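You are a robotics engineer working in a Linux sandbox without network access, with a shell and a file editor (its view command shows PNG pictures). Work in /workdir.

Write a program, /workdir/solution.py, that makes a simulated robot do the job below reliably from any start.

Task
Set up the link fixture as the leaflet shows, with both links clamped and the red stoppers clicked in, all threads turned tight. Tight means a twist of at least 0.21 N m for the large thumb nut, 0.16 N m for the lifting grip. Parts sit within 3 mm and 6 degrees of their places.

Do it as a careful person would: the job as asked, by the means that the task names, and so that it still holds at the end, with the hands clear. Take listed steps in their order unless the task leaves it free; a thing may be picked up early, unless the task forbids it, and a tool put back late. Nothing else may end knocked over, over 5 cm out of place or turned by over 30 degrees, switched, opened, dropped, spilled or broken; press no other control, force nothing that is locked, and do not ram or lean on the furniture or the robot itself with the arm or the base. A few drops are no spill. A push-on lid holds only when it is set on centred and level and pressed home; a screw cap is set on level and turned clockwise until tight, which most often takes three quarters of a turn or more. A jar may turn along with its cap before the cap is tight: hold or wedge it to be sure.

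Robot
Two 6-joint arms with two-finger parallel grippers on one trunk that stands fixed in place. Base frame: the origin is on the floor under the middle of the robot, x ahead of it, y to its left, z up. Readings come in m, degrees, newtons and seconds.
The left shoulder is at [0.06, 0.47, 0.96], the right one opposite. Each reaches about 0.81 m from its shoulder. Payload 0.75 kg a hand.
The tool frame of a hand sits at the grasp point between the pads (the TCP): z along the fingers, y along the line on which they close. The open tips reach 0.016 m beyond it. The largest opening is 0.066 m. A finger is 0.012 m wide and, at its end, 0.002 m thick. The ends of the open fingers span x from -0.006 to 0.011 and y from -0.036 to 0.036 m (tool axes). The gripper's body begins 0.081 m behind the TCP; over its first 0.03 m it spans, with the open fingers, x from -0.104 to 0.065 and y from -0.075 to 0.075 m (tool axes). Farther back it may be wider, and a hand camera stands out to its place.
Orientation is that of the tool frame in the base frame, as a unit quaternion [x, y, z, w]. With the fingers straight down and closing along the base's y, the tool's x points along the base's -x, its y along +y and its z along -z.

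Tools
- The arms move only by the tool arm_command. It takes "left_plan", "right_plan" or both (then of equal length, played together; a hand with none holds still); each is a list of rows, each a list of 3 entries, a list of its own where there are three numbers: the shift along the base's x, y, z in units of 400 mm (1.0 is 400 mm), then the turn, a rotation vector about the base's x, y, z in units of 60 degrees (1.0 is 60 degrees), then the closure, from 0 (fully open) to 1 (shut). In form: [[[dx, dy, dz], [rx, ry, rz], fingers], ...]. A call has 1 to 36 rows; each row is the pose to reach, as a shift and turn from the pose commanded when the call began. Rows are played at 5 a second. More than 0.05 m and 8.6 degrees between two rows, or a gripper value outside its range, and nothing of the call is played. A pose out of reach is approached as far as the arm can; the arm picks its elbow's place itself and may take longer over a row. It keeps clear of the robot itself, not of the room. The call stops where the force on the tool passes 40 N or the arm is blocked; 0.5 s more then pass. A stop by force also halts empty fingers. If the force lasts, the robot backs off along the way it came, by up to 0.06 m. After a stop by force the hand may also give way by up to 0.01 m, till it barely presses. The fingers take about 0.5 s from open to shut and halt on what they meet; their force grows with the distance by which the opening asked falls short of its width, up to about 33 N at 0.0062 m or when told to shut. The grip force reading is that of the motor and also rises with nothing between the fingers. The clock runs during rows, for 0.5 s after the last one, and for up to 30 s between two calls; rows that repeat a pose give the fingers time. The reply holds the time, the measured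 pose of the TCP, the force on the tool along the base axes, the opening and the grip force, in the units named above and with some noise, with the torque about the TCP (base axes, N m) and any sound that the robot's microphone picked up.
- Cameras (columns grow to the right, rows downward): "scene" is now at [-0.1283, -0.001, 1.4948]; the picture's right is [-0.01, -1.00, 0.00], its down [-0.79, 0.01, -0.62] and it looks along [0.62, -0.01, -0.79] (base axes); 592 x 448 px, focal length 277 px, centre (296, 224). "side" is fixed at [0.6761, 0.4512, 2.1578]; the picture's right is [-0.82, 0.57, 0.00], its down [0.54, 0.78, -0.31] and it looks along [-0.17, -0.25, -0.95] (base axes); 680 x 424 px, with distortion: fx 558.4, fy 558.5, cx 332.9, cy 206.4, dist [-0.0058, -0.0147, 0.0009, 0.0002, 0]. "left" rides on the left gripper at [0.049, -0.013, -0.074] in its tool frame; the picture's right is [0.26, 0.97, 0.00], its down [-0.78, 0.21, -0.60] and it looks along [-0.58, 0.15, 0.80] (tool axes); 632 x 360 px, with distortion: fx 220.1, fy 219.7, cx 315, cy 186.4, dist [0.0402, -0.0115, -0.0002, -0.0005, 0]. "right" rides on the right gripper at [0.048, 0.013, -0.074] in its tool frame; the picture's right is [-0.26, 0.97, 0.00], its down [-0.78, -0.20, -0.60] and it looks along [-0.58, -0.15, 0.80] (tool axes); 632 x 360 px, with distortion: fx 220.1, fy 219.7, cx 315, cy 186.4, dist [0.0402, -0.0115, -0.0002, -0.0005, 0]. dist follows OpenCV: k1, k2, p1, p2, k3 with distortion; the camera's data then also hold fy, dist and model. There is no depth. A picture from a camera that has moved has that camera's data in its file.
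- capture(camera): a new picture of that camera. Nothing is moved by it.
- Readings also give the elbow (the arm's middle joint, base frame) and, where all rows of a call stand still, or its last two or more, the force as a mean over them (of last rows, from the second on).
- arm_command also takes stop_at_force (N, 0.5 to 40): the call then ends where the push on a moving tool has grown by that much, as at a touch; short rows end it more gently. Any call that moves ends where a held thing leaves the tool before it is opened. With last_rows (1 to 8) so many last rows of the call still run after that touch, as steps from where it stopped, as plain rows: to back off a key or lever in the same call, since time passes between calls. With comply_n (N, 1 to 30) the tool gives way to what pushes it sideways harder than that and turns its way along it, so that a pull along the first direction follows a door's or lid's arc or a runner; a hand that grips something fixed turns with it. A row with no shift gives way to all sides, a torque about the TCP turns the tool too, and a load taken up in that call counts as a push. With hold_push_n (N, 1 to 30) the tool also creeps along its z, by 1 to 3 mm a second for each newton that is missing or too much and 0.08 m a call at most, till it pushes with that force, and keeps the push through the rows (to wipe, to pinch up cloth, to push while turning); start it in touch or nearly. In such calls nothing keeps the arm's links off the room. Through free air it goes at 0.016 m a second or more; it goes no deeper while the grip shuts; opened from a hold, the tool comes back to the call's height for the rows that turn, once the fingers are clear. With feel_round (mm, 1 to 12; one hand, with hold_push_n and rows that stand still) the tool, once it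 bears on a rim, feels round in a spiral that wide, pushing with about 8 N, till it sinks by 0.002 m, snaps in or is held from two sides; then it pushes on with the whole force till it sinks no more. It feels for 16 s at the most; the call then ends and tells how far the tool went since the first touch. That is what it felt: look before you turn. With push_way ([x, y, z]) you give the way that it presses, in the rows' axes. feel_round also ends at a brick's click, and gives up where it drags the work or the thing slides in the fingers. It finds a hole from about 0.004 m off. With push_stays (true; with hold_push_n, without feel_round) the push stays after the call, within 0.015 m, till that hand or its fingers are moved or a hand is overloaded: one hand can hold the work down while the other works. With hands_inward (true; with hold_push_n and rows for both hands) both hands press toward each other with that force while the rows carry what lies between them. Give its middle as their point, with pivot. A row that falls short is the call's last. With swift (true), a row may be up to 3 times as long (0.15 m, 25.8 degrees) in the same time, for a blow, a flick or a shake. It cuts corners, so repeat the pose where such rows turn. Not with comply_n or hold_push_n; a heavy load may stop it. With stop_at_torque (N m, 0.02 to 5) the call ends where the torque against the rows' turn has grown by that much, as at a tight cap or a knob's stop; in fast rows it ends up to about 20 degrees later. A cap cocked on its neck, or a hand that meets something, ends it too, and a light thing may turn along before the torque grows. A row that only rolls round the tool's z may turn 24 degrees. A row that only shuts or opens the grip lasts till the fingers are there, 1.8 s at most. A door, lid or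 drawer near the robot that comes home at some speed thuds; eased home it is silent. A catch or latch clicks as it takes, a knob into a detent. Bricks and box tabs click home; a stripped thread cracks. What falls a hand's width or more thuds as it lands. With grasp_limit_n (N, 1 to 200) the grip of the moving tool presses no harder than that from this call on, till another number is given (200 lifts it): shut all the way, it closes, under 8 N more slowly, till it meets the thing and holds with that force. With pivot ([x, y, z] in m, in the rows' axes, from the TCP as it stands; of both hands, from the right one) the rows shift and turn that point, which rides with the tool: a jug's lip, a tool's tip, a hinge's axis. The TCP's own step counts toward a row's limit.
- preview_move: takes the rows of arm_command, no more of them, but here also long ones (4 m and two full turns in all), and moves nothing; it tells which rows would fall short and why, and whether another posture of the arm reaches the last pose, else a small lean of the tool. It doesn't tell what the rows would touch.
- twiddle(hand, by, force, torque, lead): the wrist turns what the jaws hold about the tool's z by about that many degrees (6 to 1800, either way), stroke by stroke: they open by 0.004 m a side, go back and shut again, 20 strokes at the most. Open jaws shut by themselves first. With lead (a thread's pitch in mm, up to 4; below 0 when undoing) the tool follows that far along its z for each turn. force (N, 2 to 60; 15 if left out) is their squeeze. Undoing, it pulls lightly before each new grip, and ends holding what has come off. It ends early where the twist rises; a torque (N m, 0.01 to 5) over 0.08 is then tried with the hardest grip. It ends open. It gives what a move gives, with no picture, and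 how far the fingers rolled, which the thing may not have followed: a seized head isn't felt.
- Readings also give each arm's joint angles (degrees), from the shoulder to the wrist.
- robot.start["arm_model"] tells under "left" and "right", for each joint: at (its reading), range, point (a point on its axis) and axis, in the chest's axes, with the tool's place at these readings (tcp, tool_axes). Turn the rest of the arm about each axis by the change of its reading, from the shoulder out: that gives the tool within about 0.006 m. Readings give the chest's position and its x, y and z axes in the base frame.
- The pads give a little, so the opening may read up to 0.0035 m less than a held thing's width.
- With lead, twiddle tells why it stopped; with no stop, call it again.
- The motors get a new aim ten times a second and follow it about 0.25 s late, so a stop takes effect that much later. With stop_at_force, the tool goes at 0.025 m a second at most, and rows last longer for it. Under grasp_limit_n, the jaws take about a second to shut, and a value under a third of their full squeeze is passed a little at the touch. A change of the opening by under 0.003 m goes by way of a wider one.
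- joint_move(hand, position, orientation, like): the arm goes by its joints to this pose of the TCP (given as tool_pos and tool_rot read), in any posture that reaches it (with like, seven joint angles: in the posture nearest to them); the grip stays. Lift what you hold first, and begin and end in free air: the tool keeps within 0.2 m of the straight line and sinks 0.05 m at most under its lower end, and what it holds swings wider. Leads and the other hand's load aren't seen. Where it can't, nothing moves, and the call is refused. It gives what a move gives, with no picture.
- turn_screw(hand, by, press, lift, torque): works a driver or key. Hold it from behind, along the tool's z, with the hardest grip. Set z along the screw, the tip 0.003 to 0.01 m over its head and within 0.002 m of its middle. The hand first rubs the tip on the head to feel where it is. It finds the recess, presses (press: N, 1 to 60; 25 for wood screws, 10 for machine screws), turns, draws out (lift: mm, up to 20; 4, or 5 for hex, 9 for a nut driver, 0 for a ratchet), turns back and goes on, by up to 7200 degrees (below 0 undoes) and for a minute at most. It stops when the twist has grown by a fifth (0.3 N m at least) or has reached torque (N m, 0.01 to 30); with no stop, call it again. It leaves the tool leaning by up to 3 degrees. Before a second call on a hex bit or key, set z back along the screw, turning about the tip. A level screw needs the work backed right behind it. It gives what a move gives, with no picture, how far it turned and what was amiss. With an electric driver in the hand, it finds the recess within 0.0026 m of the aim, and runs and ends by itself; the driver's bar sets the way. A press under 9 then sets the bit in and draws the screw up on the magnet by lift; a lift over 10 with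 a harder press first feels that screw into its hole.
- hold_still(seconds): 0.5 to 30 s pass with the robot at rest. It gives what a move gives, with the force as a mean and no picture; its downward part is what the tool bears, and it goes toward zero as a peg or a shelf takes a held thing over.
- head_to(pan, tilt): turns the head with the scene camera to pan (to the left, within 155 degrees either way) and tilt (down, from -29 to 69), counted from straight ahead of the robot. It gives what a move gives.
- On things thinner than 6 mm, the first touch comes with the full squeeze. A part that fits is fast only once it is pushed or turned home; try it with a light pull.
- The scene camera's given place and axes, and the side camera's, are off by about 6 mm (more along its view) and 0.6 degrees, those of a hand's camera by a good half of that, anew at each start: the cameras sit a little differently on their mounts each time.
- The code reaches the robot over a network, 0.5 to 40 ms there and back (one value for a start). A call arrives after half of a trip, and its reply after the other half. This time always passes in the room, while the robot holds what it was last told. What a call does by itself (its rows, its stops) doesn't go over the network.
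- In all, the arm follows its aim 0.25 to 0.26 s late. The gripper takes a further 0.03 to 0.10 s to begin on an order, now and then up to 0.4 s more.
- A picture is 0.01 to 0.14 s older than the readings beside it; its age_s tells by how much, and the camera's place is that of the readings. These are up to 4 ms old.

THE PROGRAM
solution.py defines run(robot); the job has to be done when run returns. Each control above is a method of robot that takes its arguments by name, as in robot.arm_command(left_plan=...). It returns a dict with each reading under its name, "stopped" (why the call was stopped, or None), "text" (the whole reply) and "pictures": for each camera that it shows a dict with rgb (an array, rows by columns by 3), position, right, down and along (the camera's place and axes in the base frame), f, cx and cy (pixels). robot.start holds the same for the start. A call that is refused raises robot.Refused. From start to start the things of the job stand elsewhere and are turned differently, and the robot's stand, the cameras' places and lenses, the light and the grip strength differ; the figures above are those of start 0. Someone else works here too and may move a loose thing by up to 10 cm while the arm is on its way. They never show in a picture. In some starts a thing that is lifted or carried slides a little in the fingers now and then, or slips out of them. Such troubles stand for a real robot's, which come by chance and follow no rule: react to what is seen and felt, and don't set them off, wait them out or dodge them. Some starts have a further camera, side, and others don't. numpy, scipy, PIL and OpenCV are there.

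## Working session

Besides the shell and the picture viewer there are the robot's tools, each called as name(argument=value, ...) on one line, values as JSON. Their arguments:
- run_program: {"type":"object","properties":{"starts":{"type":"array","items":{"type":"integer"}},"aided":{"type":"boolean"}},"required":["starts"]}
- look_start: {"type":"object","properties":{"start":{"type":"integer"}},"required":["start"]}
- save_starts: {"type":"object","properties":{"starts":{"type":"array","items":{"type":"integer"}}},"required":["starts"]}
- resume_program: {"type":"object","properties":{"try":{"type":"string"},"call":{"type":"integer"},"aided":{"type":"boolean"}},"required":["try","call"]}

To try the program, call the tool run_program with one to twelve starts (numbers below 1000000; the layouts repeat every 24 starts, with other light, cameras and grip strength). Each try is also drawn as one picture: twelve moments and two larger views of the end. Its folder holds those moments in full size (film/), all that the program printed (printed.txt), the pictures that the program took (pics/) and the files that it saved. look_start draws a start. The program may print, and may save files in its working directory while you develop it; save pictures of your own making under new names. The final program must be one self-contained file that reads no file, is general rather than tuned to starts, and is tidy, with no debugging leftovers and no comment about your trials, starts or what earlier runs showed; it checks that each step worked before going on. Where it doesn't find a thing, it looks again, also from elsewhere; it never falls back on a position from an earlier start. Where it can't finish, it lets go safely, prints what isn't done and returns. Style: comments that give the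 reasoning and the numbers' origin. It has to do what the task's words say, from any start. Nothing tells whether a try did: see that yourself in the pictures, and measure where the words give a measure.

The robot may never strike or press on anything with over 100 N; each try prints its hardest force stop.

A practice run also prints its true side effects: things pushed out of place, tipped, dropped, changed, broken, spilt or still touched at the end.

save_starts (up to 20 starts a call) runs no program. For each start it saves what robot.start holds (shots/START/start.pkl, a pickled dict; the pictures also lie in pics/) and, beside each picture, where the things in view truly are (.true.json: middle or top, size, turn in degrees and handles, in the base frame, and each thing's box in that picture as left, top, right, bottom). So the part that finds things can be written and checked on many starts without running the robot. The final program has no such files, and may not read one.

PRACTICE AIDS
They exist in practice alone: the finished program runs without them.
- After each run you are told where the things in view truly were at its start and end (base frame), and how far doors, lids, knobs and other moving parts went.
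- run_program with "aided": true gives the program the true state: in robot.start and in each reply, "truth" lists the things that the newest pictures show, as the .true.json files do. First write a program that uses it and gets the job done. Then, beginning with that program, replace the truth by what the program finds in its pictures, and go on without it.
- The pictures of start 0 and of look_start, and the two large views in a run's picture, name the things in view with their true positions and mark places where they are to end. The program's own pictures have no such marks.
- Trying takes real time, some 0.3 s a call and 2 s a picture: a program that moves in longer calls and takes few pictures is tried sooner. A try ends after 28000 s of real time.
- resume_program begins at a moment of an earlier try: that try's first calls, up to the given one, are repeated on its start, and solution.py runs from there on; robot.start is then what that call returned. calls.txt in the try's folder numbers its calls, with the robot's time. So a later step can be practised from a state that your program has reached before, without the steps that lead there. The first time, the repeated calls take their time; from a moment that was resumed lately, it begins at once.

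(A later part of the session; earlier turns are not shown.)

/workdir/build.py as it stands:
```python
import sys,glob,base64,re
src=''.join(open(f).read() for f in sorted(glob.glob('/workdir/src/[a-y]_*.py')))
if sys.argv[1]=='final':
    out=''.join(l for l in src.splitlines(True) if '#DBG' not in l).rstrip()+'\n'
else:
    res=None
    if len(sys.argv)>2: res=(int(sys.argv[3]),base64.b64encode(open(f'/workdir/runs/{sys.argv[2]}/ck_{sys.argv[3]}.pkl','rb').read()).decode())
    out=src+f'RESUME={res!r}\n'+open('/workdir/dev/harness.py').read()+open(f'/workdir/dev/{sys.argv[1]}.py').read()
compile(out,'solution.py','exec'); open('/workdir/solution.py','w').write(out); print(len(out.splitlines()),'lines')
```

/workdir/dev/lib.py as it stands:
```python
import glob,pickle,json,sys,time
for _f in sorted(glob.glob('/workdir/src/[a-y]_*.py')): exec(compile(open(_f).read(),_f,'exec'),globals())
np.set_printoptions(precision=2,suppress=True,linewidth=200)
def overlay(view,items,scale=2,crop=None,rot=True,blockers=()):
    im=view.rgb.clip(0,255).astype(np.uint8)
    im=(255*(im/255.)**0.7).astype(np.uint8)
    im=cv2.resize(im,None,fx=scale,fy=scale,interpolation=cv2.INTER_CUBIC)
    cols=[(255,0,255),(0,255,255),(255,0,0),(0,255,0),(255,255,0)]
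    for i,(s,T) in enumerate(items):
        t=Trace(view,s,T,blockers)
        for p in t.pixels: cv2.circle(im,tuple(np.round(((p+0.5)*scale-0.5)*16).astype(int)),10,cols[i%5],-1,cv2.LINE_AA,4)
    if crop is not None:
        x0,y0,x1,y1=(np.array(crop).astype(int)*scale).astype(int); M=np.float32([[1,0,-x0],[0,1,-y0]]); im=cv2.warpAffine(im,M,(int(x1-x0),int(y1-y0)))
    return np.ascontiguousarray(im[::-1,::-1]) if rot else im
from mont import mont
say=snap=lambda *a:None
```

```bash
cd /workdir; cat src/j_bench.py
```

```text
# ----------------------------------------------------------------------------
# The bench: what is where, and the looks that keep this up to date.
# ----------------------------------------------------------------------------

# Where each hand looks from, as (heading, radius, height, lean, yaw) from the left shoulder;
# mirrored for the right. Together they show each place on the table from three sides or more.
SURVEY = [(2, 360, -10, -10, 0), (-28, 370, -10, -5, 0), (-56, 420, -10, 0, 0),
          (-58, 540, -10, 5, 20), (-42, 560, -10, 10, 0), (-22, 530, -10, 5, 0),
          (0, 510, -10, 0, 0), (2, 470, -10, 0, -70), (-14, 540, -10, 0, -105),
          (-38, 540, -20, 0, -105), (-60, 560, -10, 10, 70), (-25, 450, -10, 5, 75)]
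PARKED = (0, 320, 30, 0, 0)
TABLE_BOUNDS = (220, -620), (880, 760)  # what the hands can reach and see of it
NEARBY = 150.0  # a moved part is within 100 mm of where it was


def post(arm, heading, radius, height, lean, yaw):
    return (arm.base @ turn(z=heading * arm.outward) @ shift(radius, 0, height)
            @ turn(z=yaw * arm.outward) @ turn(y=180 - lean))


def largest_patch(mask):
    count, labels = cv2.connectedComponents(np.uint8(mask))
    return labels == 1 + np.argmax(np.bincount(labels.ravel(), minlength=max(count, 2))[1:])


def square(side):
    return np.ones((round(side / CELL) // 2 * 2 + 1,) * 2)


class Bench:
    def __init__(self, robot):
        self.robot = robot
        self.arms = [Arm(robot, side) for side in ("left", "right")]
        self.things, self.refuted = [], []
        self.plate, self.plate_lost = None, False
        self.table_edge = None
        self.working = None  # the arm that is out over the table
        self.hold = None

    @property
    def loose(self):
        return [thing for thing in self.things if thing.kind in PARTS and not thing.seat]

    @property
    def missing(self):
        kinds = [thing.kind for thing in self.things]
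        return [kind for kind in PARTS for _ in range(kind.count - kinds.count(kind))]

    def part_in(self, seat):
        return next((thing for thing in self.things if thing.seat is seat), None)

    def others(self, thing):
        return [other for other in self.things if other is not thing]

    def blockers(self, thing):
        return [(other.shape, other.pose) for other in self.others(thing)]

    def engage(self, arm):
        """Only one arm is out over the table at a time; the other waits before its shoulder."""
        if self.working not in (None, arm):
            self.working.travel(post(self.working, *PARKED))
        self.working = arm

    def look_from(self, arm, poses):
        self.engage(arm)
        views = []
        for pose in poses:
            arm.travel(arm.aloft(pose), gap=WIDEST)
            views.append(arm.look())
        return views

    def find_plate(self):
        self.engage(None)
        for pan, tilt in ((0, 50), (15, 42), (-15, 42)):
            self.robot.head_to(pan=pan, tilt=tilt)
            pose = spot_plate(View(self.robot.capture(camera="scene")["pictures"]["scene"]))
            if pose is not None:
                return pose
        raise Trouble("the fixture plate wasn't seen")

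    def survey(self):
        """Calibrate both arms on the plate, and find all that is on the table."""
        for arm in self.arms:
            arm.sync()
            arm.travel(post(arm, *PARKED), gap=WIDEST)
        self.plate = Thing(FIXTURE, self.find_plate())
        views = []
        for arm in self.arms:
            # Low, leaning looks at the plate add the postures in which the work is done.
            over = raised(self.plate.pose @ shift(-40, 70 * arm.outward), 95)
            heading = bearing((over - arm.base)[:2, 3])
            close = [over @ turn(z=heading + yaw) @ turn(y=180 - lean)
                     for yaw, lean in ((35, 30), (0, 12), (-35, 30))]
            own = self.look_from(arm, [post(arm, *place) for place in SURVEY] + close)
            arm.find_mount(own[:3])
            arm.table_tones = table_tones(own[:len(SURVEY)])
            if calibrate_on_plate(arm, own, self.plate.pose) < 3:
                raise Trouble(f"the {arm.side} hand's camera didn't make out the plate")
            views += own
        self.inspect_strangers(self.chart(views))

    def chart(self, views):
        """Make out the table, the leaflet and all loose things from the survey's views."""
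        votes = Votes(views, *TABLE_BOUNDS, TABLE)
        green = votes.shares[0, ..., GREEN] > 0.5
        self.table_edge = cv2.convexHull(np.float32(votes.places[largest_patch(green)]))
        on_table = self.on_table(votes.places, 10)
        behind = votes.places[..., 0] > self.plate.middle[0] + PLATE_SIZE[0] / 2 + 35
        bulky = cv2.morphologyEx(np.uint8(on_table & behind & ~green), cv2.MORPH_OPEN, square(40))
        self.things = [self.plate]
        if bulky.any():
            # The leaflet is 250 mm high and leans back by more than 50 mm.
            foot = cv2.boxPoints(cv2.minAreaRect(np.float32(votes.places[largest_patch(bulky)])))
            self.fence("leaflet", (-1, 0), [(x + lean, y, TABLE + z) for x, y in foot
                                            for lean, z in ((0, 0), (50, 260))])
        # A wall may stand a hand's breadth beside the table.
        self.fence("wall", (0, -1),
                   box(1200, 200, 0, 1500) + (600, self.table_edge[..., 1].max() + 120, 0))
        wanted = [kind for kind in PARTS for _ in range(kind.count) if kind is not WASHER]
        for thing in find_things(views, [(votes, on_table & (bulky == 0))],
                                 [RACK, FULL_STAND, *wanted], self.things):
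            if thing.kind is FULL_STAND:
                self.things += [Thing(WASHER, thing.pose @ peg) for peg in STAND_PEGS]
                thing = Thing(STAND, thing.pose)
            self.things.append(thing)
        return votes

    def look_round(self, place):
        """Close views of a place from three sides."""
        arm = min(self.arms, key=lambda arm: np.linalg.norm(place - arm.base[:2, 3]))
        poses = []
        for yaw in bearing(place - arm.base[:2, 3]) + np.array([-55, 0, 55]):
            choices = np.array([shift(*place, TABLE) @ turn(z=yaw) @ turn(y=-lean - 15)
                                @ shift(z=135) @ turn(y=195) for lean in (15, 0, 30, -15)])
            poses.append(choices[np.argmax(np.isfinite(strain(arm, choices)))])
        return self.look_from(arm, poses)

    def hiding_places(self):
        """Parts as they would be in or over the empty seats, or on the stand."""
        return [Thing(seat.kind, raised(self.plate.pose @ seat.pose, height))
                for seat in SEATS if not self.part_in(seat)
                for height in np.arange(0, seat.entry + 2, 3)] + [
                Thing(WASHER, thing.pose @ peg)
                for thing in self.things if thing.kind is STAND for peg in STAND_PEGS]

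    def inspect(self, place, doubtful=()):
        """Bring the chart up to date round a place: things may have been moved or toppled."""
        views = self.look_round(place)

        def near(things):
            return [thing for thing in things if np.linalg.norm(thing.middle[:2] - place) < NEARBY]

        self.things = [thing for thing in self.things if thing not in doubtful]
        for thing in near(self.loose):
            showing = best_views(views, thing, self.blockers(thing))
            if len(showing) > 1 and fit_resting(thing, showing, self.blockers(thing)).match < 0.25:
                say("gone", thing.kind.name, thing.middle)  #DBG
                self.things.remove(thing)
        table = Votes(views, place - NEARBY, place + NEARBY, TABLE)
        floors = [(table, self.on_table(table.places, 0))]
        for thing in self.things:
            if thing.kind in (FIXTURE, RACK, STAND):
                top = apply(thing.pose, thing.shape.pieces[0])[:, 2].max()
                floors.append((Votes(views, place - NEARBY, place + NEARBY, top),
                               thing.gaps(table.places, top - 1) < 0))
        guesses = [Thing(thing.kind, thing.pose) for thing in doubtful] + self.hiding_places()
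        say("inspect", place, [kind.name for kind in self.missing]); before = len(self.things)  #DBG
        self.things += find_things(views, floors, self.missing, self.things, near(guesses),
                                   self.refuted)
        for thing in self.things[before:]: snap("found", views[-1], [(thing, thing.pose)], thing.kind.name, thing.middle, angle_between(thing.pose[:3, 2], UP), bearing(thing.pose[:3, 0]), thing.merit)  #DBG
        for thing, seat in product(self.loose, SEATS):
            if seat.holds(thing, self.plate.pose):
                thing.seat = seat

    def inspect_strangers(self, votes):
        """While a part is missing, look closely at the patches that no known thing explains."""
        strange = votes.shares[1][..., [GREEN, BLUE]].sum(-1) < 0.5
        for thing in self.things:
            for height in (2, 10, 20, 40):
                strange &= thing.gaps(votes.places, TABLE + height) > 8
        strange &= self.on_table(votes.places, 4)
        for _ in range(6):
            if self.missing and strange.any():
                patch = largest_patch(strange)
                self.inspect(np.median(votes.places[patch], axis=0))
                strange &= ~patch

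    def search(self):
        """Look for the missing parts all over the table, then on the plate and the rack."""
        views = [view for arm in self.arms
                 for view in self.look_from(arm, [post(arm, *place) for place in SURVEY])]
        self.inspect_strangers(Votes(views, *TABLE_BOUNDS, TABLE))
        for thing in self.things[:]:
            if self.missing and thing.kind in (FIXTURE, RACK):
                self.inspect(thing.middle[:2])

    def confirm(self, thing, views):
        """Update a resting thing's pose from new views, the last of which must show it there."""
        blockers = self.blockers(thing)
        fit = fit_nearby(thing, views, blockers)
        last = fit_resting(Thing(thing.kind, fit.pose), views[-1:], blockers)
        snap("refit", views[-1], [(thing, fit.pose)], fit.match, last.match, (fit.pose - thing.pose)[:3, 3])  #DBG
        if min(fit.match, last.match) < 0.27:
            self.refuted.append(Thing(thing.kind, thing.pose))
            raise Trouble(f"the {thing.kind.name} isn't where it should be")
        thing.pose = fit.pose

    def plate_in(self, view):
        """The plate's pose as this view shows it: what is left of the arm's errors cancels."""
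        frame, blockers = shift(*view.tool[:3, 3]), self.blockers(self.plate)
        fit = Fit(PLATE, [view], self.plate.pose, frame, (1, 1, 0.7, 0.15, 0.15, 0.2), blockers)
        if fit.match < 0.7 or np.linalg.norm(fit.step[:2]) > 1.5:
            # The plate is loose: some 10 N from the side move it. But its long edges match
            # anywhere along themselves, so a farther move needs a clearly better match.
            moved = [Fit(PLATE, [view], self.plate.pose, frame, (8, 8, 0.7, 0.15, 0.15, 3),
                         blockers, shift(*offset) @ self.plate.pose, (8, 6, 4, 3, 2, 1.4, 1, 0.8))
                     for offset in product((0, -7, 7), repeat=2)]
            fit = max(fit, *moved, key=lambda fit: fit.match - 0.012 * np.linalg.norm(fit.step[:2]))
            if fit.match > 0.4 and np.linalg.norm(fit.step[:2]) > 1.5:
                say("NOTE plate", fit.match, fit.step[[0, 1, 5]])  #DBG
                self.move_plate(shift(*fit.pose[:2, 3], PLATE_TOP)
                                @ turn(z=bearing(fit.pose[:3, 0])))
        snap("plate", view, [(self.plate, fit.pose)] + ([(self.hold.thing, self.hold.thing.pose)] if self.hold else []), fit.match, fit.step[:3])  #DBG
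        self.plate_lost = fit.match < 0.3
        if self.plate_lost:
            raise Trouble("the plate isn't where it should be")
        return fit.pose

    def move_plate(self, pose):
        change = pose @ inverse(self.plate.pose)
        for thing in self.things:
            if thing.seat or thing is self.plate:
                thing.pose = change @ thing.pose

    def fence(self, name, away, corners):
        self.things.append(Thing(Kind(name, 1, Shape([corners], spacing=100), PALE, 1), np.eye(4)))
        for arm in self.arms:
            arm.fences.append((self.things[-1], away))

    def on_table(self, places, margin):
        sides = ConvexHull(self.table_edge[:, 0]).equations
        return np.max(places @ sides[:, :2].T + sides[:, 2], axis=-1) < -margin

    def free_spots(self, thing, count=6, apart=80):
        """Some roomy places on the table where a part can wait, those between the arms first."""
        places = np.mgrid[300:680:10.0, -480:560:10.0].reshape(2, -1).T
        places = places[self.on_table(places, thing.shape.radius + 20)]
        room = np.min([other.gaps(places, z)
                       for other in self.others(thing) for z in (TABLE + 6, TABLE + 18)], axis=0)
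        farthest = np.max([np.linalg.norm(places - arm.base[:2, 3], axis=1) for arm in self.arms],
                          axis=0)
        room -= thing.shape.radius
        liking = np.where(room > 8, np.minimum(room, 45) - 0.15 * farthest, -np.inf)
        spots = []
        while len(spots) < count and liking.max(initial=-np.inf) > -np.inf:
            spots.append(places[liking.argmax()])
            liking[np.linalg.norm(places - spots[-1], axis=1) < apart] = -np.inf
        return spots

    def plan(self, thing, goal, obstacles, tows=3):
        """The cost and the handlings of a part's way to the goal; a hard way is sought longer."""
        if thing.on_edge:  # it only goes to a free spot, where it is tipped over
            poses = [shift(*spot) @ turn(z=yaw) @ thing.on_table()
                     for spot, yaw in product(self.free_spots(thing), range(0, 360, 30))]
            return min((plan_way(self.arms, thing, pose, [], obstacles) for pose in poses),
                       key=lambda plan: plan[0], default=(np.inf, None))
        tow = (tows and pick_cost(self.arms, thing, obstacles) > 3
               and plan_tow(self.arms, thing, obstacles))
        if tow:
            cost, chain = self.plan(Thing(thing.kind, tow[1].pose), goal, obstacles, tows - 1)
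            if chain:
                return cost + 2 * GRASP_COST, tow + chain
        spots = self.free_spots(thing)
        cost, chain = plan_way(self.arms, thing, goal, spots, obstacles)
        if cost < 9:
            return cost, chain
        return plan_way(self.arms, thing, goal, spots + self.free_spots(thing, 24, 35), obstacles)

    def moves_aside(self, thing):
        """The places to which a part can be moved, each with the first grasp of its way."""
        for spot in self.free_spots(thing, 12):
            moved = Thing(thing.kind, shift(*spot) @ thing.on_table())
            _, chain = plan_way(self.arms, thing, moved.pose, [], self.others(thing))
            if chain:
                yield moved, (thing, *chain[:2], False)

    def first_step(self, parts, goal):
        """The next part to take so that one of these gets to the goal, or None.

        With it come its pick, its put, and whether that is the goal.
        """
        _, chain, part = min(((*self.plan(part, goal, self.others(part)), part) for part in parts),
                             key=lambda plan: plan[0])
        say("==", part.kind.name, _, [(h.grasp.arm.side, float(h.grasp.lean) if h.grasp.width else "tow") for h in (chain or [])[::2]], part.middle)  #DBG
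        if chain:
            return part, *chain[:2], len(chain) == 2 and not part.on_edge
        # Another loose part may stand in the way; then that is moved first.
        nearest = sorted(self.loose, key=lambda other: np.linalg.norm(other.middle - part.middle))
        for other in nearest[1:6]:
            rest = [thing for thing in self.others(part) if thing is not other]
            for moved, step in self.moves_aside(other) if self.plan(part, goal, rest)[1] else ():
                if self.plan(part, goal, [*rest, moved])[1]:
                    say("NOTE aside", other.kind.name, other.middle, moved.middle)  #DBG
                    return step
        return None

    def hemmed_in(self, seat):
        """The parts behind a seat that would be hard to take once it is filled."""
        mounted = Thing(seat.kind, self.plate.pose @ seat.pose)
        for part in self.loose:
            x, y, _ = apply(inverse(self.plate.pose), part.middle)
            if x > 0 and abs(y) < PLATE_SIZE[1] / 2 + 20:
                now, later = (pick_cost(self.arms, part, self.others(part) + more)
                              for more in ([], [mounted]))
                if later > min(now + 1.5, 20):
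                    yield part

    def next_grasp(self, seat):
        """The part to take next for a seat, its pick and its put, and whether that is the seat."""
        for part in self.hemmed_in(seat):
            for spot in self.free_spots(part, 1):
                step = self.first_step([part], shift(*spot, TABLE) @ part.kind.rests[0])
                say("NOTE early", bool(step))  #DBG
                if step:
                    return *step[:3], False
        parts = [part for part in self.loose if part.kind is seat.kind]
        # One that has fallen on the plate goes first, since it may lie in the way.
        parts = [part for part in parts if self.plate.gaps(part.middle[:2], PLATE_TOP) < 1] or parts
        step = parts and self.first_step(parts, raised(self.plate.pose @ seat.pose, seat.let_go))
        if not step:
            raise Trouble(f"no {seat.kind.name} was {'within reach' if parts else 'found'}")
        return step
```

```bash
cd /workdir; cat src/k_hold.py; cat src/l_mount.py
```

```text
# ----------------------------------------------------------------------------
# Picking a part up, holding it and putting it down.
# ----------------------------------------------------------------------------

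def lookout(arm, tool):
    """A pose aloft from which the camera sees the place of this grasp."""
    rise = (arm.aloft(tool) - tool)[2, 3]
    return arm.aloft(shift(*-0.8 * rise * tool[:2, 2]) @ tool)


def opening(width, tool, obstacles):
    """The widest useful opening that keeps the fingers off their neighbours."""
    gaps = [min(width + extra, WIDEST) for extra in OPEN_BY]
    return next((gap for gap in gaps if clearance(raised(tool, 2), gap, obstacles) > 4), gaps[-1])


def straddle(bench, thing, grasp):
    """Bring the open fingers round a part, with a look from afar and one from 10 mm."""
    arm = grasp.arm
    views = bench.look_from(arm, [lookout(arm, thing.pose @ grasp.tool)])
    bench.confirm(thing, views)
    tool = thing.pose @ grasp.tool
    gap = opening(grasp.width, tool, bench.others(thing)) if grasp.width else 0
    arm.travel(*arm.way_down(tool, 10), gap=gap)
    for _ in range(3):
        bench.confirm(thing, [*views, arm.look()])
        tool = thing.pose @ grasp.tool
        arm.descend(shift(*(tool - arm.aim)[:3, 3]) @ arm.aim)
        if np.abs((arm.pose - tool)[:3, 3]).max() < 2.5:
            return
        say("NOTE again", (arm.pose - tool)[:3, 3])  #DBG
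        arm.come_again(tool, 10)
    raise Trouble(f"the fingers didn't get round the {thing.kind.name}")


def pick_up(bench, thing, pick, goal):
    grasp, arm = pick.grasp, pick.grasp.arm
    thing.pose = pick.pose
    straddle(bench, thing, grasp)
    arm.set_gap(0)
    say("closed", arm.gap, grasp.width, step_of(inverse(arm.pose) @ thing.pose @ grasp.tool)[:3])  #DBG
    if not -5 < arm.gap - grasp.width < 2:
        raise Trouble(f"the fingers didn't close on the {thing.kind.name}")
    bench.hold = Hold(bench, thing, grasp, goal)
    arm.move(raised(arm.pose, HOVER))
    return bench.hold


def tow(bench, thing, grasp, goal):
    """Slide a far part over the table, with the corner of the shut fingertips in its hole."""
    arm, hole = grasp.arm, apply(grasp.tool, FINGER_TIP[0])
    straddle(bench, thing, grasp)
    arm.descend(raised(arm.aim, -6), free=False)
    say("NOTE tow in", apply(arm.pose, FINGER_TIP[0]) - apply(thing.pose, hole), arm.force)  #DBG
    move = (apply(goal, hole) - apply(thing.pose, hole))[:2]
    arm.follow(line(arm.pose, shift(*move) @ arm.pose, 6), push=4)
    say("NOTE towed", move, apply(arm.pose, FINGER_TIP[0]) - apply(goal, hole), arm.force, goal[:2, 3], bearing(thing.pose[:3, 0]), bearing(goal[:3, 0]))  #DBG
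    arm.move(raised(arm.pose, HOVER))
    thing.pose = goal
    bench.inspect(thing.middle[:2], [thing])


def tip_over(bench, thing, grasp):
    """Push a part that stands on its edge flat, with one fingertip just under its top."""
    arm, tool = grasp.arm, thing.pose @ grasp.tool
    tool = raised(tool, thing.top - 5 - apply(tool, FINGER_TIP)[:, 2].min())
    # With 12 mm on either side, it falls clear of the other finger after 10 to 15 mm more.
    arm.travel(*arm.way_down(tool, 8), gap=grasp.width + 24)
    arm.descend(tool)
    arm.follow(line(tool, shift(*2 * UP - 33 * thing.pose[:3, 2]) @ tool, 4))
    say("NOTE tipped", (arm.pose - arm.aim)[:3, 3])  #DBG
    arm.move(raised(arm.pose, HOVER))
    bench.inspect(thing.middle[:2], [thing])


class Hold:
    """A part in a hand, on its way to the pose goal; inside is its pose in the tool frame."""

    def __init__(self, bench, thing, grasp, goal):
        self.bench, self.thing, self.arm, self.goal = bench, thing, grasp.arm, goal
        self.width, self.slid = grasp.width, False
        # The pads centre and square the part; only offsets along them survive the squeeze.
        pad = shift(*thing.kind.pad)
        offset = step_of(inverse(self.arm.pose @ pad) @ thing.pose @ grasp.tool @ pad)
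        self.inside = pad @ motion(offset * (1, 0, 1, 0, 1, 0)) @ inverse(grasp.tool @ pad)
        view = self.arm.look()
        self.adopt(view, self.fit(view, self.inside, (1.5, 0.3, 0.3, 0.7, 0.7, 0.7)))
        self.grasped = self.inside

    @property
    def pose(self):
        return self.arm.pose @ self.inside

    def tool_for(self, pose):
        return pose @ inverse(self.inside)

    def height_over(self, pose):
        return (self.pose - pose)[2, 3]

    def lower(self, pose, height, **options):
        """Go on down toward a pose. The hand isn't turned: that would reverse some joints."""
        tool = shift(*(pose - self.pose + self.arm.pose - self.arm.aim)[:3, 3]) @ self.arm.aim
        self.arm.descend(self.arm.over(tool, height), **options)

    def fit(self, view, inside, sigma, slide=np.zeros(6)):
        """Fit the held part; sigma and slide count along the pads, across them and upward."""
        pad = apply(view.tool, self.thing.kind.pad)
        frame = shift(*pad) @ turn(z=bearing(view.tool[:3, 1]) - 90)
        guess = frame @ motion(slide) @ inverse(frame) @ view.tool @ inside
        fit = Fit(self.thing.shape, [view], guess, frame, sigma, self.bench.blockers(self.thing))
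        fit.merit = fit.match - 0.01 * np.linalg.norm((fit.step + slide) * (1.5, 3, 0.3, 1, 1, 1))
        return fit

    def adopt(self, view, fit):
        snap("held", view, [(self.thing, fit.pose)], fit.match, step_of(inverse(view.tool @ shift(*PAD)) @ fit.pose @ inverse(self.inside) @ shift(*PAD)), self.arm.gap)  #DBG
        self.thing.pose = fit.pose
        self.inside = inverse(view.tool) @ fit.pose
        self.arm.load = apply(self.inside, self.thing.shape.corners)

    def check(self, view):
        """See that the part is still held, and whether it has slid or tipped in the fingers."""
        if self.arm.gap < 2:
            raise Trouble(f"the {self.thing.kind.name} slipped out of the fingers")
        firm = self.fit(view, self.grasped, (0.8, 0.3, 0.3, 0.7, 1, 0.7))
        slid = max((self.fit(view, self.grasped, (1.2, 0.4, 2, 2, 4, 2), (0, 0, rise, 0, tip, 0))
                    for rise, tip in product(range(-15, 4, 3), (-9, 0, 9))),
                   key=lambda fit: fit.merit)
        if slid.merit > firm.merit + 0.1:
            say("SLID", firm.match, slid.match)  #DBG
            self.adopt(view, slid)
            self.grasped, self.slid = self.inside, True
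        else:
            self.adopt(view, firm)

    def check_resting(self, view, pose):
        """One picture can't tell nearer from higher; resting at the height of pose settles it."""
        slide = (0, 0, -np.clip(self.height_over(pose), -3, 8), 0, 0, 0)
        fit = self.fit(view, self.inside, (2.5, 0.5, 0.3, 2, 3, 1), slide)
        if fit.match > self.fit(view, self.inside, (0.8, 0.3, 0.3, 0.7, 1, 0.7)).match - 0.05:
            say("NOTE resting", slide[2])  #DBG
            self.adopt(view, fit)
            self.grasped = self.inside

    def release(self):
        """Let go and lift the hand off."""
        arm = self.arm
        arm.relax()
        self.thing.pose = self.pose
        arm.load, self.bench.hold = np.zeros((0, 3)), None
        arm.set_gap(opening(self.width, arm.pose, self.bench.others(self.thing)))
        arm.move(raised(arm.pose, HOVER))

    def set_down(self, pose):
        arm = self.arm
        arm.travel(*arm.way_down(self.tool_for(pose), 20))
        self.check(arm.look())
        if self.slid:
            arm.come_again(self.tool_for(pose), 14)
        self.lower(pose, 6)
        self.lower(pose, -4.5 if self.slid else -2)
        self.release()
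        self.thing.pose = pose

    def set_down_here(self):
        """The last resort: lower the part till the arm no longer follows, and let go."""
        arm = self.arm
        arm.move(arm.pose)
        while (arm.pose - arm.aim)[2, 3] < 6 and arm.aim[2, 3] > TABLE:
            arm.descend(raised(arm.aim, -5), free=False)
        self.release()

    def put_aside(self):
        """Set the part down on the free spot where that is easiest."""
        resting = Thing(self.thing.kind, self.goal).on_table()
        poses = np.concatenate([shift(*spot) @ hinge(2, range(0, 360, 15)) @ resting
                                for spot in self.bench.free_spots(self.thing)])
        costs = strain(self.arm, self.tool_for(poses), self.thing.kind)
        for k in np.flatnonzero(np.isfinite(costs)):
            costs[k] += min(50, crowding(clearance(
                raised(self.tool_for(poses[k]), 6), self.width + OPEN_BY[-1],
                self.bench.others(self.thing))))
        self.set_down(poses[costs.argmin()])


# ----------------------------------------------------------------------------
# Fitting a held part to its seat, clicking it in, and turning it tight.
# ----------------------------------------------------------------------------

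PITCH = 1.25  # of the M8 studs, in mm a turn
TIGHT = {NUT: 0.21, GRIP: 0.16}  # N m, from the task
JOINT_DRAG = 0.1  # N m; the twist that the joints' friction shows in a free stroke
STROKE_STEP = 8  # degrees a row, just under the robot's limit
# Where a part is tried, in mm along and across the pads. Chamfers catch it within 1.5 mm, and
# along the pads, which is along the camera's sight, its place is least certain.
PROBES = [(0, 0), (0, 0), (1.5, 0), (-1.5, 0), (0, 0), (3, 0), (-3, 0), (0, 1.2), (0, -1.2),
          (4.5, 0), (-4.5, 0)]


def insert(hold, seat, place):
    """Lower the part into its hole or onto its pegs; a miss is lifted and aimed anew."""
    bench, arm = hold.bench, hold.arm
    mouth = raised(place, seat.entry)
    # 18 mm leave room for a part that has slid down in the fingers on the way.
    arm.travel(*arm.way_down(hold.tool_for(bench.plate.pose @ mouth), 18))
    for attempt, probe in enumerate(PROBES):
        view = arm.look()
        hold.check(view)
        plate = bench.plate_in(view)
        astray = apply(turn(z=bearing(view.tool[:3, 1]) - 90), (*probe, 0))
        # Bearing down drags the hand outward, so the aim is short.
        aim = arm.drawn_in(shift(*astray) @ plate @ mouth, 0.8)
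        if attempt % 2 or np.linalg.norm(rotation_vector(inverse(aim) @ hold.pose)) < 3.5:
            hold.lower(aim, 6)
            hold.lower(aim, -6.5, stride=3)
            say("probe", hold.height_over(aim))  #DBG
            if -3.5 < hold.height_over(aim) < -0.6:  # caught on a chamfer
                arm.wiggle()
                say("wiggled", hold.height_over(aim))  #DBG
            if hold.height_over(aim) < -seat.bite and sink(hold, seat, plate @ place):
                return
            if hold.height_over(aim) > (-0.6 if hold.slid else 1.5):
                hold.check_resting(arm.look(), aim)
        arm.come_again(hold.tool_for(aim), 14)
    raise Trouble(f"the {seat.name} wouldn't go in")


def sink(hold, seat, home):
    """Lower a part that has entered; tells whether it is deep enough to be let go."""
    arm = hold.arm
    if seat.entry - seat.let_go > 5:
        height = (arm.aim @ hold.inside - home)[2, 3]
        arm.descend(raised(arm.aim, seat.let_go - 3 - height), free=False)
        say("lowered", hold.height_over(home))  #DBG
        if hold.height_over(home) > seat.let_go + 2:
            arm.wiggle()
            say("wiggled", hold.height_over(home))  #DBG
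    # A shank that binds slides home once it is free, whereas pulling it out would drag the plate.
    # The strap meets the post's peg 9 mm over its seat.
    return hold.height_over(home) < (5 if seat.kind is STRAP else seat.entry - seat.bite)


def mount(hold, seat):
    bench, thing = hold.bench, hold.thing
    place = raised(inverse(bench.plate.pose) @ hold.goal, -seat.let_go)
    insert(hold, seat, place)
    hold.release()
    thing.pose, thing.seat = bench.plate.pose @ place, seat
    check_seated(bench, hold.arm, thing)


def check_seated(bench, arm, thing):
    """See that a part is in its seat; tells where that is, and how high the part is over it."""
    view = arm.look()
    plate = bench.plate_in(view)
    home = plate @ thing.seat.pose
    guesses = [raised(home, height) for height in np.arange(0, thing.seat.entry + 2, 2.5)]
    if thing.kind in (PIN, POST):  # their pegs would fit the hole too
        guesses += [guess @ about(thing.shape.middle, turn(x=180)) for guess in guesses[1:3]]
    fit = max((Fit(thing.shape, [view], guess, home, (0.4, 0.4, 2, 1, 1, 1), bench.blockers(thing))
               for guess in guesses), key=lambda fit: fit.match + 0.05 * upright(fit.pose))
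    snap("seated", view, [(thing, fit.pose)], fit.match, step_of(inverse(home) @ fit.pose))  #DBG
    thing.pose = bench.plate.pose @ inverse(plate) @ fit.pose
    if fit.match < 0.3 or not thing.seat.holds(thing, bench.plate.pose):
        raise Trouble(f"the {thing.seat.name} isn't seated")
    return home, (fit.pose - home)[2, 3]


def sweep(grasp, place, obstacles):
    """The tool's poses, a row apart, along the longest clockwise turn with this grasp."""
    yaws = bearing(place - grasp.arm.base[:3, 3]) + STROKE_STEP * np.arange(9, -10, -1)
    tools = shift(*place) @ hinge(2, yaws) @ grasp.tool
    free = [np.isfinite(cost) and clearance(tool, grasp.width + OPEN_BY[0], obstacles) > 3
            for tool, cost in zip(tools, strain(grasp.arm, tools))]
    return tools[largest_patch([free])[0]]


def best_sweep(bench, thing):
    """The grasp that can turn a seated part farthest, and its poses from the seat's place."""
    place = (bench.plate.pose @ thing.seat.pose)[:3, 3]
    grasps = [Grasp(arm, thing.kind, raised(thing.kind.grips[0], 6 * (thing.kind is STOPPER)), lean)
              for arm in bench.arms for lean in range(10, 51, 5)]
    grasp, way = max(((grasp, sweep(grasp, place, bench.others(thing))) for grasp in grasps),
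                     key=lambda pair: len(pair[1]) * (1 - pair[0].lean / 100))
    if len(way) < 2:
        raise Trouble(f"no hand gets at the {thing.seat.name}")
    return grasp, shift(*-place) @ way


def snap_heard(bench):
    return any("snap" in arm.heard for arm in bench.arms)


def click_in(bench, arm, thing):
    """Press on the stopper's cap with the shut fingertips till it snaps home."""
    for push in (6, 12, 18):
        check_seated(bench, arm, thing)
        cap = np.r_[thing.middle[:2], thing.top]
        tool = shift(*cap - apply(arm.pose, FINGER_TIP[0])) @ arm.pose
        arm.follow(arm.way_down(tool, 7), gap=0)
        arm.descend(raised(tool, -1.5))
        arm.follow([arm.pose], push=push, sinking=True)
        say("pressed", (arm.pose - tool)[:3, 3], arm.force)  #DBG
        arm.move(raised(tool, HOVER))
        arm.set_gap(WIDEST / 2)
        if snap_heard(bench):
            return
    raise Trouble(f"the {thing.seat.name} didn't click in")


def spin(arm, way, torque):
    """Turn what the fingers hold along this way; tells whether it met this torque."""
    try:
        # The stop counts from the twist that closing the fingers has left in the wrist.
        arm.follow(way, push=2, stop_at_torque=torque + np.clip(-arm.twist, 0, 0.1))
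    except Trouble as trouble:
        if "torque" not in str(trouble):
            raise
        return True
    say("stroke", apply(arm.pose, PAD) - apply(way[0], PAD), arm.force, arm.twist, arm.gap)  #DBG
    return arm.twist > torque + JOINT_DRAG


def tighten(arm, way, torque):
    """Turn on row by row till the twist is well over this torque; tells whether it got over it.

    A stop by torque won't do for this: it acts late, and then turns the part back again.
    Weak pads ratchet over the knurls, so it is the highest twist that counts.
    """
    peak = 0.0
    for pose in way:
        arm.follow([pose])
        say("snug", apply(arm.pose, PAD) - apply(way[0], PAD), arm.force, arm.twist)  #DBG
        peak = max(peak, arm.twist)
        if peak > torque + 2 * JOINT_DRAG:
            break
    return peak > torque + JOINT_DRAG


def screw_down(bench, thing, grasp, way):
    """Turn a threaded part stroke by stroke, swinging the leaning hand round its stud.

    It is done once it has held against more than the torque asked and is seen to be home.
    """
    arm, gap, torque = grasp.arm, grasp.width + OPEN_BY[0], TIGHT[thing.kind]
    feed = PITCH * STROKE_STEP * (len(way) - 1) / 360
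    stiff = tight = False
    # The longer thread takes six turns; the rest is for slip between the pads and the part.
    for count in range(round(11 * PITCH / feed)):
        if count % 4 == 0 or stiff:
            home, height = check_seated(bench, arm, thing)
        if tight and height < 1.5:
            return
        poses = shift(*home[:3, 3]) @ raised(way, max(height, 0))
        if count == 0 or stiff:
            arm.travel(*arm.way_down(poses[0], 8), gap=gap)
        arm.descend(poses[0])
        arm.set_gap(0)
        if abs(arm.gap - grasp.width) > 4:
            raise Trouble(f"the fingers didn't close on the {thing.seat.name}")
        # A hand that has closed low stays low, or it would lift the part off its first thread.
        stroke = raised(poses[1:], min((arm.pose - poses[0])[2, 3], 0))
        if stiff:
            stiff = tight = tighten(arm, stroke, torque)
        else:
            stiff = spin(arm, stroke, torque)
        height -= feed
        if stiff:
            arm.set_gap(gap)
            arm.move(raised(arm.pose, HOVER))
            arm.sync()
        else:
            arm.follow([raised(poses[-1], 14), *raised(poses[::3][::-1], 16),
                        arm.over(poses[0], 16), arm.over(poses[0], 8)], gap=gap, swift=True)
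    raise Trouble(f"the {thing.seat.name} didn't get tight")


def fasten(bench, thing):
    """Click a seated part in or turn it tight, if it needs that."""
    if thing.kind in TIGHT or (thing.kind is STOPPER and not snap_heard(bench)):
        grasp, way = best_sweep(bench, thing)
        arm = grasp.arm
        say("sweep", arm.side, grasp.lean, len(way))  #DBG
        bench.engage(arm)
        arm.travel(raised(shift(*thing.pose[:3, 3]) @ way[len(way) // 2], HOVER), gap=WIDEST)
        if thing.kind is STOPPER:
            click_in(bench, arm, thing)
        else:
            screw_down(bench, thing, grasp, way)
```

```bash
cd /workdir; cat src/m_job.py; cat dev/harness.py dev/exp12.py; python build.py exp12 022_start27 311
```

```text
# ----------------------------------------------------------------------------
# The job.
# ----------------------------------------------------------------------------

def free_hand(bench):
    """After a trouble: put down what is still held, open the fingers and lift the hand."""
    for attempt in range(5):
        arm, hold = bench.working, bench.hold
        try:
            if hold and arm.gap > 2 and attempt < 3:
                # Where the way was blocked, the load may be too much for the arm this far out.
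                arm.move(arm.drawn_in(raised(arm.pose, 10), 40 * attempt))
                hold.put_aside()
            elif hold and arm.gap > 2:
                hold.set_down_here()
            arm.load, bench.hold = np.zeros((0, 3)), None
            gap = min(arm.gap + OPEN_BY[1], WIDEST) if arm.closure == 1 else None
            arm.travel(arm.aloft(raised(arm.pose, 10)), gap=gap)
            return arm.sync()
        except Trouble:
            say("NOTE free_hand again")  #DBG
            continue
    raise Trouble(f"the {arm.side} hand didn't come free")


def handle(bench, thing, pick, put, seat):
    """One grasp: into the seat if one is given, else to a place on the way."""
    if not pick.grasp.width:
        return tow(bench, thing, pick.grasp, put.pose)
    hold = pick_up(bench, thing, pick, put.pose)
    if seat:
        return mount(hold, seat)
    hold.set_down(put.pose)
    bench.confirm(thing, [hold.arm.look()])
    if thing.on_edge:
        tip_over(bench, thing, put.grasp)


def recover(bench, thing):
    """Free the hand, and find out where the part is now."""
    arm, places = bench.working, [thing.middle[:2]]
    if bench.hold and arm.gap < 2:
        # It fell somewhere on its way; the hand has gone on by up to 120 mm since.
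        way = arm.pose[:2, 3] - places[0]
        places.insert(0, arm.pose[:2, 3] - unit(way) * min(np.linalg.norm(way), 70))
    arm.shunned.append(arm.pose)
    free_hand(bench)
    if bench.plate_lost:
        bench.move_plate(bench.find_plate())
    bench.inspect(places[0], [thing])
    if thing.kind in bench.missing and np.linalg.norm(places[-1] - places[0]) > 50:
        bench.inspect(places[-1])
    if thing.kind in bench.missing:
        bench.search()


def fill(bench, seat):
    """Get a part into this seat, one grasp at a time; each is planned from what is then known."""
    reason = "the part didn't get there"
    for arm in bench.arms:
        arm.heard, arm.shunned = "", []
    for _ in range(12):
        if seat.kind in bench.missing and not any(part.kind is seat.kind for part in bench.loose):
            bench.search()
        checkpoint(bench)  #DBG
        thing = bench.part_in(seat)
        if not thing:
            thing, pick, put, last = bench.next_grasp(seat)
        try:
            if not thing.seat:
                handle(bench, thing, pick, put, last and seat)
            if thing.seat:
                return fasten(bench, thing)
        except Trouble as trouble:
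            say("TROUBLE", str(trouble)[:75])  #DBG
            reason = str(trouble)
            recover(bench, thing)
    raise Trouble(reason)


def run(robot):
    bench, to_do = Bench(robot), list(SEATS)
    try:
        bench.survey()
        while to_do:
            fill(bench, to_do[0])
            to_do.pop(0)
        print("The fixture is set up.")
    except (Trouble, robot.Refused) as trouble:
        print(f"Stopped, because {trouble}. Not done:", *(seat.name for seat in to_do), sep="\n  ")
    try:
        if bench.working:
            free_hand(bench)
            bench.engage(None)
    except (Trouble, robot.Refused) as trouble:
        print(f"A hand isn't clear of the table: {trouble}")
# ---- development harness
import os, pickle, io, time, base64, traceback
_N=[0]; _T=[0.0]; _OUT={}
def _f(name,mode):
    if name not in _OUT: _OUT[name]=open(name,mode)
    return _OUT[name]
def _fmt(a):
    if isinstance(a,(float,np.floating)): return '%.2f'%a
    if isinstance(a,np.ndarray) or (isinstance(a,(list,tuple)) and a and isinstance(a[0],float)): return '['+' '.join('%.1f'%v if abs(v)>=0.95 else ('%.2f'%v).replace('0.','.') for v in np.ravel(a))+']'
    return str(a)
def say(*a):
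    f=_f('say.txt','w'); f.write('%d %.0fs '%(_N[0],_T[0])+' '.join(map(_fmt,a))+'\n'); f.flush()
def _rec(d):
    f=_f('log.pkl','wb'); pickle.dump(d,f); f.flush()
def snap(tag,view,items,*a):
    say(tag,*a)
    _rec(dict(snap=tag,n=_N[0],side=view.arm.side,pose=view.pose,tool=view.tool,gap=view.arm.gap,items=[(t.kind.name,p) for t,p in items]))
def _named():
    return {**{'k'+k.name:k for k in PARTS+[FIXTURE,RACK,STAND]},**{'h'+k.name:k.shape for k in PARTS+[FIXTURE,RACK,STAND]},**{'s'+s.name:s for s in SEATS}}
def checkpoint(bench):
    ids={id(v):k for k,v in _named().items()}; ids[id(bench.robot)]='robot'
    with open('ck_%d.pkl'%_N[0],'wb') as f:
        p=pickle.Pickler(f); p.persistent_id=lambda o:ids.get(id(o)); p.dump(bench)
def restore(data,robot):
    u=pickle.Unpickler(io.BytesIO(data))
    class U(pickle.Unpickler):
        def persistent_load(s,k): return robot if k=='robot' else _named()[k]
        def find_class(s,m,n): return globals()[n] if m=='soldev' else super().find_class(m,n)
    return U(io.BytesIO(data)).load()
import sys,types
_m=sys.modules['soldev']=types.ModuleType('soldev')
for _c in (Bench,Arm,Thing,Kind,Shape,Hold,Grasp): _c.__module__='soldev'; setattr(_m,_c.__name__,_c)
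class Spy:
    def __init__(s,robot): s._r=robot; s.start=robot.start; s.Refused=robot.Refused; _rec(dict(n=0,name='start',r=s._lean(robot.start)))
    def _lean(s,r): return {**r,'pictures':{c:{k:v for k,v in p.items() if k!='rgb'} for c,p in (r.get('pictures') or {}).items()}}
    def __getattr__(s,name):
        def call(**kw):
            try: r=getattr(s._r,name)(**kw)
            except s.Refused as e: say('REFUSED',name,e); raise
            _N[0]+=1; _T[0]=r.get('time_s',_T[0]); _rec(dict(n=_N[0],name=name,kw=kw,r=s._lean(r)))
            extra=[l for l in r['text'].split('\n') if l and not l.startswith(('left','right','time_s','chest','head'))]
            if name!='capture' and (extra or r.get('stopped')): say('TEXT',r.get('stopped'),extra)
            return r
        return call
def begin(robot):
    robot=Spy(robot); say(os.getcwd())
    if RESUME:
        _N[0]=RESUME[0]; return restore(base64.b64decode(RESUME[1]),robot)
    bench=Bench(robot); bench.hold=None; bench.survey()
    say('survey',len(bench.loose),[len(a.sightings) for a in bench.arms],bench.plate.pose[:3,3]); checkpoint(bench)
    return bench
def run(robot):
    t0=time.time(); bench=begin(robot)
    try:
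        for seat in SEATS:
            if not any(t.seat is seat for t in bench.things):
                try: fill(bench,seat)
                except Trouble as e:
                    say('GAVEUP',e)
                    if bench.hold or seat.kind in (PIN,POST,LINK,STRAP,WASHER): break
    except Exception: say('CRASH',traceback.format_exc()[-600:])
    checkpoint(bench); say('end wall',time.time()-t0)
2254 lines
```

resume_program(try="022_start27", call=311)

```text
start 27: the program ran to its end; ended at 943 s after 234 calls; force stops 0; side effects: none; picture: runs/023_start27/film.png
truly, at the start (base frame, m): locating pin middle [0.389, 0.199, 0.758], turned -53.0 degrees; locating pin middle [0.441, 0.29, 0.758], turned -28.0 degrees; locating pin middle [0.386, 0.1, 0.758], turned 8.0 degrees; locating pin middle [0.429, 0.216, 0.758], turned -122.0 degrees; heel post middle [0.756, 0.317, 0.766], turned 165.0 degrees; heel post middle [0.676, 0.467, 0.766], turned -102.0 degrees; datum ball pin middle [0.422, 0.144, 0.765], turned 49.0 degrees; setting block middle [0.43, -0.007, 0.752], turned 5.0 degrees; milled link middle [0.414, 0.433, 0.748], turned 129.0 degrees; fixture strap middle [0.613, -0.155, 0.746], turned 106.0 degrees; thick washer middle [0.398, -0.137, 0.758], turned -93.0 degrees; milled link middle [0.504, 0.526, 0.748], turned -157.0 degrees; fixture strap middle [0.476, -0.282, 0.746], turned -69.0 degrees; thick washer middle [0.394, -0.192, 0.758], turned -93.0 degrees; chip stopper middle [0.347, 0.268, 0.749], turned -53.0 degrees; chip stopper middle [0.405, 0.041, 0.749], turned -69.0 degrees
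truly, at the end (base frame, m): locating pin middle [0.507, 0.095, 0.767], turned -56.0 degrees; locating pin middle [0.507, -0.009, 0.767], turned -6.0 degrees; locating pin middle [0.507, 0.045, 0.767], turned -124.0 degrees; heel post middle [0.588, 0.018, 0.775], turned 172.0 degrees; heel post middle [0.588, 0.122, 0.775], turned -110.0 degrees; datum ball pin middle [0.608, -0.052, 0.774], turned 37.0 degrees; setting block middle [0.608, 0.188, 0.775], turned 90.0 degrees; milled link middle [0.506, 0.018, 0.783], turned -90.0 degrees; fixture strap middle [0.55, 0.122, 0.797], turned -90.0 degrees; thick washer middle [0.55, 0.017, 0.806], turned -89.0 degrees; milled link middle [0.506, 0.122, 0.783], turned 90.0 degrees; fixture strap middle [0.549, 0.018, 0.797], turned -90.0 degrees; thick washer middle [0.571, 0.128, 0.806], turned -32.0 degrees; chip stopper middle [0.492, 0.197, 0.766], turned -47.0 degrees; chip stopper middle [0.492, -0.057, 0.766], turned -83.0 degrees; large thumb nut middle [0.579, -0.448, 0.748], turned -177.0 degrees
```

```bash
cd /workdir; grep -v -E " (miss|stroke|plate|held|offer|sides) " runs/023_start27/say.txt | cut -c1-170 | head -120
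```

```text
0 0s /workdir/runs/023_start27
311 0s == strap 10.14 [('right', 15.0), ('left', 47.5)] [473.4 -286.8 747.0]
314 533s refit 0.59 0.58 [1.1 .13 -2.2]
316 536s refit 0.60 0.67 [.36 .26 .28]
318 539s closed 23.40 24.00 [.76 1.0 .01]
329 556s inspect [460.2 -209.2] ['strap']
329 556s found strap [479.2 -257.0 746.3] 0.25 17.62 [1.8 1.6]
329 556s == strap 10.15 [('right', 15.0), ('left', 47.5)] [479.2 -257.0 746.3]
331 565s refit 0.64 0.68 [1.2 -.61 -1.9]
333 568s refit 0.63 0.69 [.26 .34 .81]
335 571s closed 23.40 24.00 [-.03 -.03 -.08]
345 584s refit 0.73 0.73 [-.71 .10 -.69]
345 584s == strap 7.40 [('left', 47.5)] [389.3 -39.9 745.3]
348 595s refit 0.79 0.79 [-.53 .25 -1.3]
350 599s refit 0.73 0.72 [-.94 -.00 .66]
352 602s closed 23.70 24.00 [-.91 .43 -.29]
358 611s probe -9.38
359 613s lowered -0.39
363 617s seated 0.72 [.42 -.12 .20 -.32 .18 -.64]
363 617s == strap 6.05 [('right', 25.0), ('left', 25.0)] [610.7 -159.7 746.1]
366 626s refit 0.77 0.77 [.54 -.54 -.45]
368 630s refit 0.75 0.82 [-.69 .23 1.3]
370 632s closed 23.70 24.00 [.65 .70 .54]
380 646s refit 0.71 0.73 [1.0 .92 -.85]
380 646s == strap 2.99 [('left', 25.0)] [391.0 .85 745.2]
383 657s refit 0.79 0.80 [-1.0 .69 1.4]
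385 660s refit 0.70 0.68 [.24 -.50 -1.1]
387 663s closed 23.60 24.00 [-.58 -.60 -1.1]
391 670s SLID 0.63 0.77
393 674s probe -9.66
394 676s lowered -0.01
398 680s seated 0.80 [.89 .60 -1.1 3.9 -1.2 .07]
398 680s == washer 3.55 [('left', 35.0)] [395.0 -140.9 758.3]
400 684s refit 0.73 0.73 [.36 -1.0 -1.2]
402 688s refit 0.73 0.79 [.04 .26 .36]
404 691s closed 22.00 23.00 [-.67 -.06 -2.0]
410 699s probe -0.96
411 702s wiggled -4.30
412 703s lowered 13.67
413 705s wiggled 11.86
417 709s seated 0.87 [-.25 .08 .51 .02 -1.0 .05]
417 709s == washer 8.92 [('right', 15.0), ('left', 15.0)] [391.6 -196.8 758.2]
420 719s refit 0.57 0.58 [.04 -.52 .59]
422 722s refit 0.60 0.69 [1.8 .60 -2.0]
424 725s closed 21.80 23.00 [-1.2 -.18 -.41]
434 738s refit 0.78 0.78 [.47 -.74 -1.7]
434 738s == washer 7.35 [('left', -10.0)] [350.5 -.75 740.8]
437 751s refit 0.87 0.92 [-1.1 -1.4 -2.5]
439 754s refit 0.80 0.84 [-.59 -.08 -.51]
440 756s NOTE again [1.2 -1.1 2.9]
442 758s refit 0.81 0.80 [.39 -.10 .36]
444 761s closed 21.80 23.00 [.85 -1.2 2.7]
450 770s probe -4.42
451 772s lowered 14.20
452 774s wiggled 11.39
456 778s seated 0.28 [-.60 .35 2.1 -.39 -.31 -.01]
464 792s inspect [547.2 117.8] ['washer']
522 897s inspect [640.0 181.0] ['washer']
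528 910s inspect [703.0 178.0] ['washer']
535 924s inspect [319.0 -309.5] ['washer']
535 924s found washer [379.1 -209.3 749.6] 0.12 -1.15 [.81 .00]
535 924s == washer 8.92 [('right', 15.0), ('left', 15.0)] [379.1 -209.3 749.6]
537 930s refit 0.26 0.25 [.48 2.5 .14]
537 930s TROUBLE the washer isn't where it should be
545 943s inspect [379.1 -209.3] ['washer']
545 943s found washer [402.7 -136.3 747.9] 0.04 0.67 [.81 .00]
545 943s == washer inf [] [402.7 -136.3 747.9]
545 943s GAVEUP no washer was within reach
545 943s end wall 688.36
```

```bash
cd /workdir; awk '$1>=434 && $1<=464' runs/023_start27/say.txt | cut -c1-170; awk '$1>=318 && $1<=329' runs/023_start27/say.txt | grep -v offer| cut -c1-200; sed -n 1,40p dev/sn.py
```

```text
434 738s refit 0.78 0.78 [.47 -.74 -1.7]
434 738s == washer 7.35 [('left', -10.0)] [350.5 -.75 740.8]
437 751s refit 0.87 0.92 [-1.1 -1.4 -2.5]
439 754s refit 0.80 0.84 [-.59 -.08 -.51]
440 756s miss [1.5 .53 2.9] [-.62 .28 1.2] 13.40
440 756s NOTE again [1.2 -1.1 2.9]
442 758s refit 0.81 0.80 [.39 -.10 .36]
443 760s miss [1.6 -.71 2.5] [-1.0 1.1 .70] 12.60
444 761s closed 21.80 23.00 [.85 -1.2 2.7]
445 761s held 0.83 [-1.6 .76 -.39 -.12 .30 .05] 21.80
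448 767s held 0.73 [-.45 .01 .37 .10 1.7 .01] 21.80
448 767s plate 0.80 [-.04 .19 -.13]
449 769s miss [.53 -.72 -2.2] [-.34 .88 1.1] 0.60
450 770s miss [.49 -.36 2.1] [-.61 1.6 2.0] 7.50
450 770s probe -4.42
451 772s miss [2.2 .36 7.0] [-.61 1.6 2.0] 9.60
451 772s lowered 14.20
452 774s wiggled 11.39
456 778s plate 0.80 [.05 .28 -.72]
456 778s seated 0.28 [-.60 .35 2.1 -.39 -.31 -.01]
456 778s TROUBLE the washer at x 0, y 52 mm on the plate isn't seated
464 792s inspect [547.2 117.8] ['washer']
464 792s offer washer [523.7 4.4 765.4] 1.00 0.65 0.37 0.39
318 539s closed 23.40 24.00 [.76 1.0 .01]
319 539s held 0.66 [-.35 -.57 .24 .68 -.70 .22] 23.40
321 543s TEXT stopped in row 12 (right hand): the held thing left the tool; the commanded pose is now the measured one ['heard: thud', 'stopped in row 12 (right hand): the held thing left the tool; th
321 543s TROUBLE stopped in row 12 (right hand): the held thing left the tool; the commanded
329 556s inspect [460.2 -209.2] ['strap']
329 556s sides strap [.79 .56 .68 .69 .20 .22 .22 .23]
329 556s found strap [479.2 -257.0 746.3] 0.25 17.62 [1.8 1.6]
329 556s == strap 10.15 [('right', 15.0), ('left', 47.5)] [479.2 -257.0 746.3]
from lib import *
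from PIL import Image
def records(run):
    f=open(f'/workdir/runs/{run}/log.pkl','rb'); out=[]
    while True:
        try: out.append(pickle.load(f))
        except Exception: return out
KINDS={k.name:k for k in PARTS+[FIXTURE,RACK,STAND]}
def picfile(run,L,n):
    caps=[l for l in L if l.get('name')=='capture']; k=sum(l['n']<=n for l in caps)-1
    fs=sorted(glob.glob(f'/workdir/runs/{run}/pics/*.png'),key=lambda f:int(f.split('/')[-1].split('_')[0]))
    return caps[k],fs[len(fs)-len(caps)+k]
def picture(run,L,n):
    c,f=picfile(run,L,n)
    return {**c['r']['pictures'][c['kw']['camera']],'rgb':np.array(Image.open(f).convert('RGB'))}
def view_at(run,L,s):
    v=View(picture(run,L,s['n'])); v.pose=s['pose']; v.tool=s['tool']; v.blockers=[(finger_bulk(s['gap']),s['tool'])]; return v
if __name__=='__main__':
    # sn.py half scale run:n,n,n ...   (n- for no overlay)
    half,scale=int(sys.argv[1]),float(sys.argv[2]); ims=[]
    for a in sys.argv[3:]:
        run,ns=a.split(':'); L=records(run)
        for n in ns.split(','):
            bare=n.endswith('-'); n=int(n.rstrip('-'))
            s=[l for l in L if 'snap' in l and l['n']<=n][-1]; v=view_at(run,L,s); items=[(KINDS[k].shape,p) for k,p in s['items']]
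            c=v.project(apply(items[-1][1],items[-1][0].middle))
            im=overlay(v,[] if bare else items,scale,np.r_[c-half,c+half] if half else None); cv2.putText(im,f"{run[4:]} {s['n']}",(2,12),0,.45,(255,255,0)); ims.append(im)
    mont(ims,'/workdir/pics/a.png',cols=max(1,min(len(ims),int(1300//ims[0].shape[1]))))
```

```bash
cd /workdir; rm -f pics/a.png; export OMP_NUM_THREADS=1; cd dev; python sn.py 90 2 023_start27:408,417,445,448,448-,456
```

```text
(no output)
```

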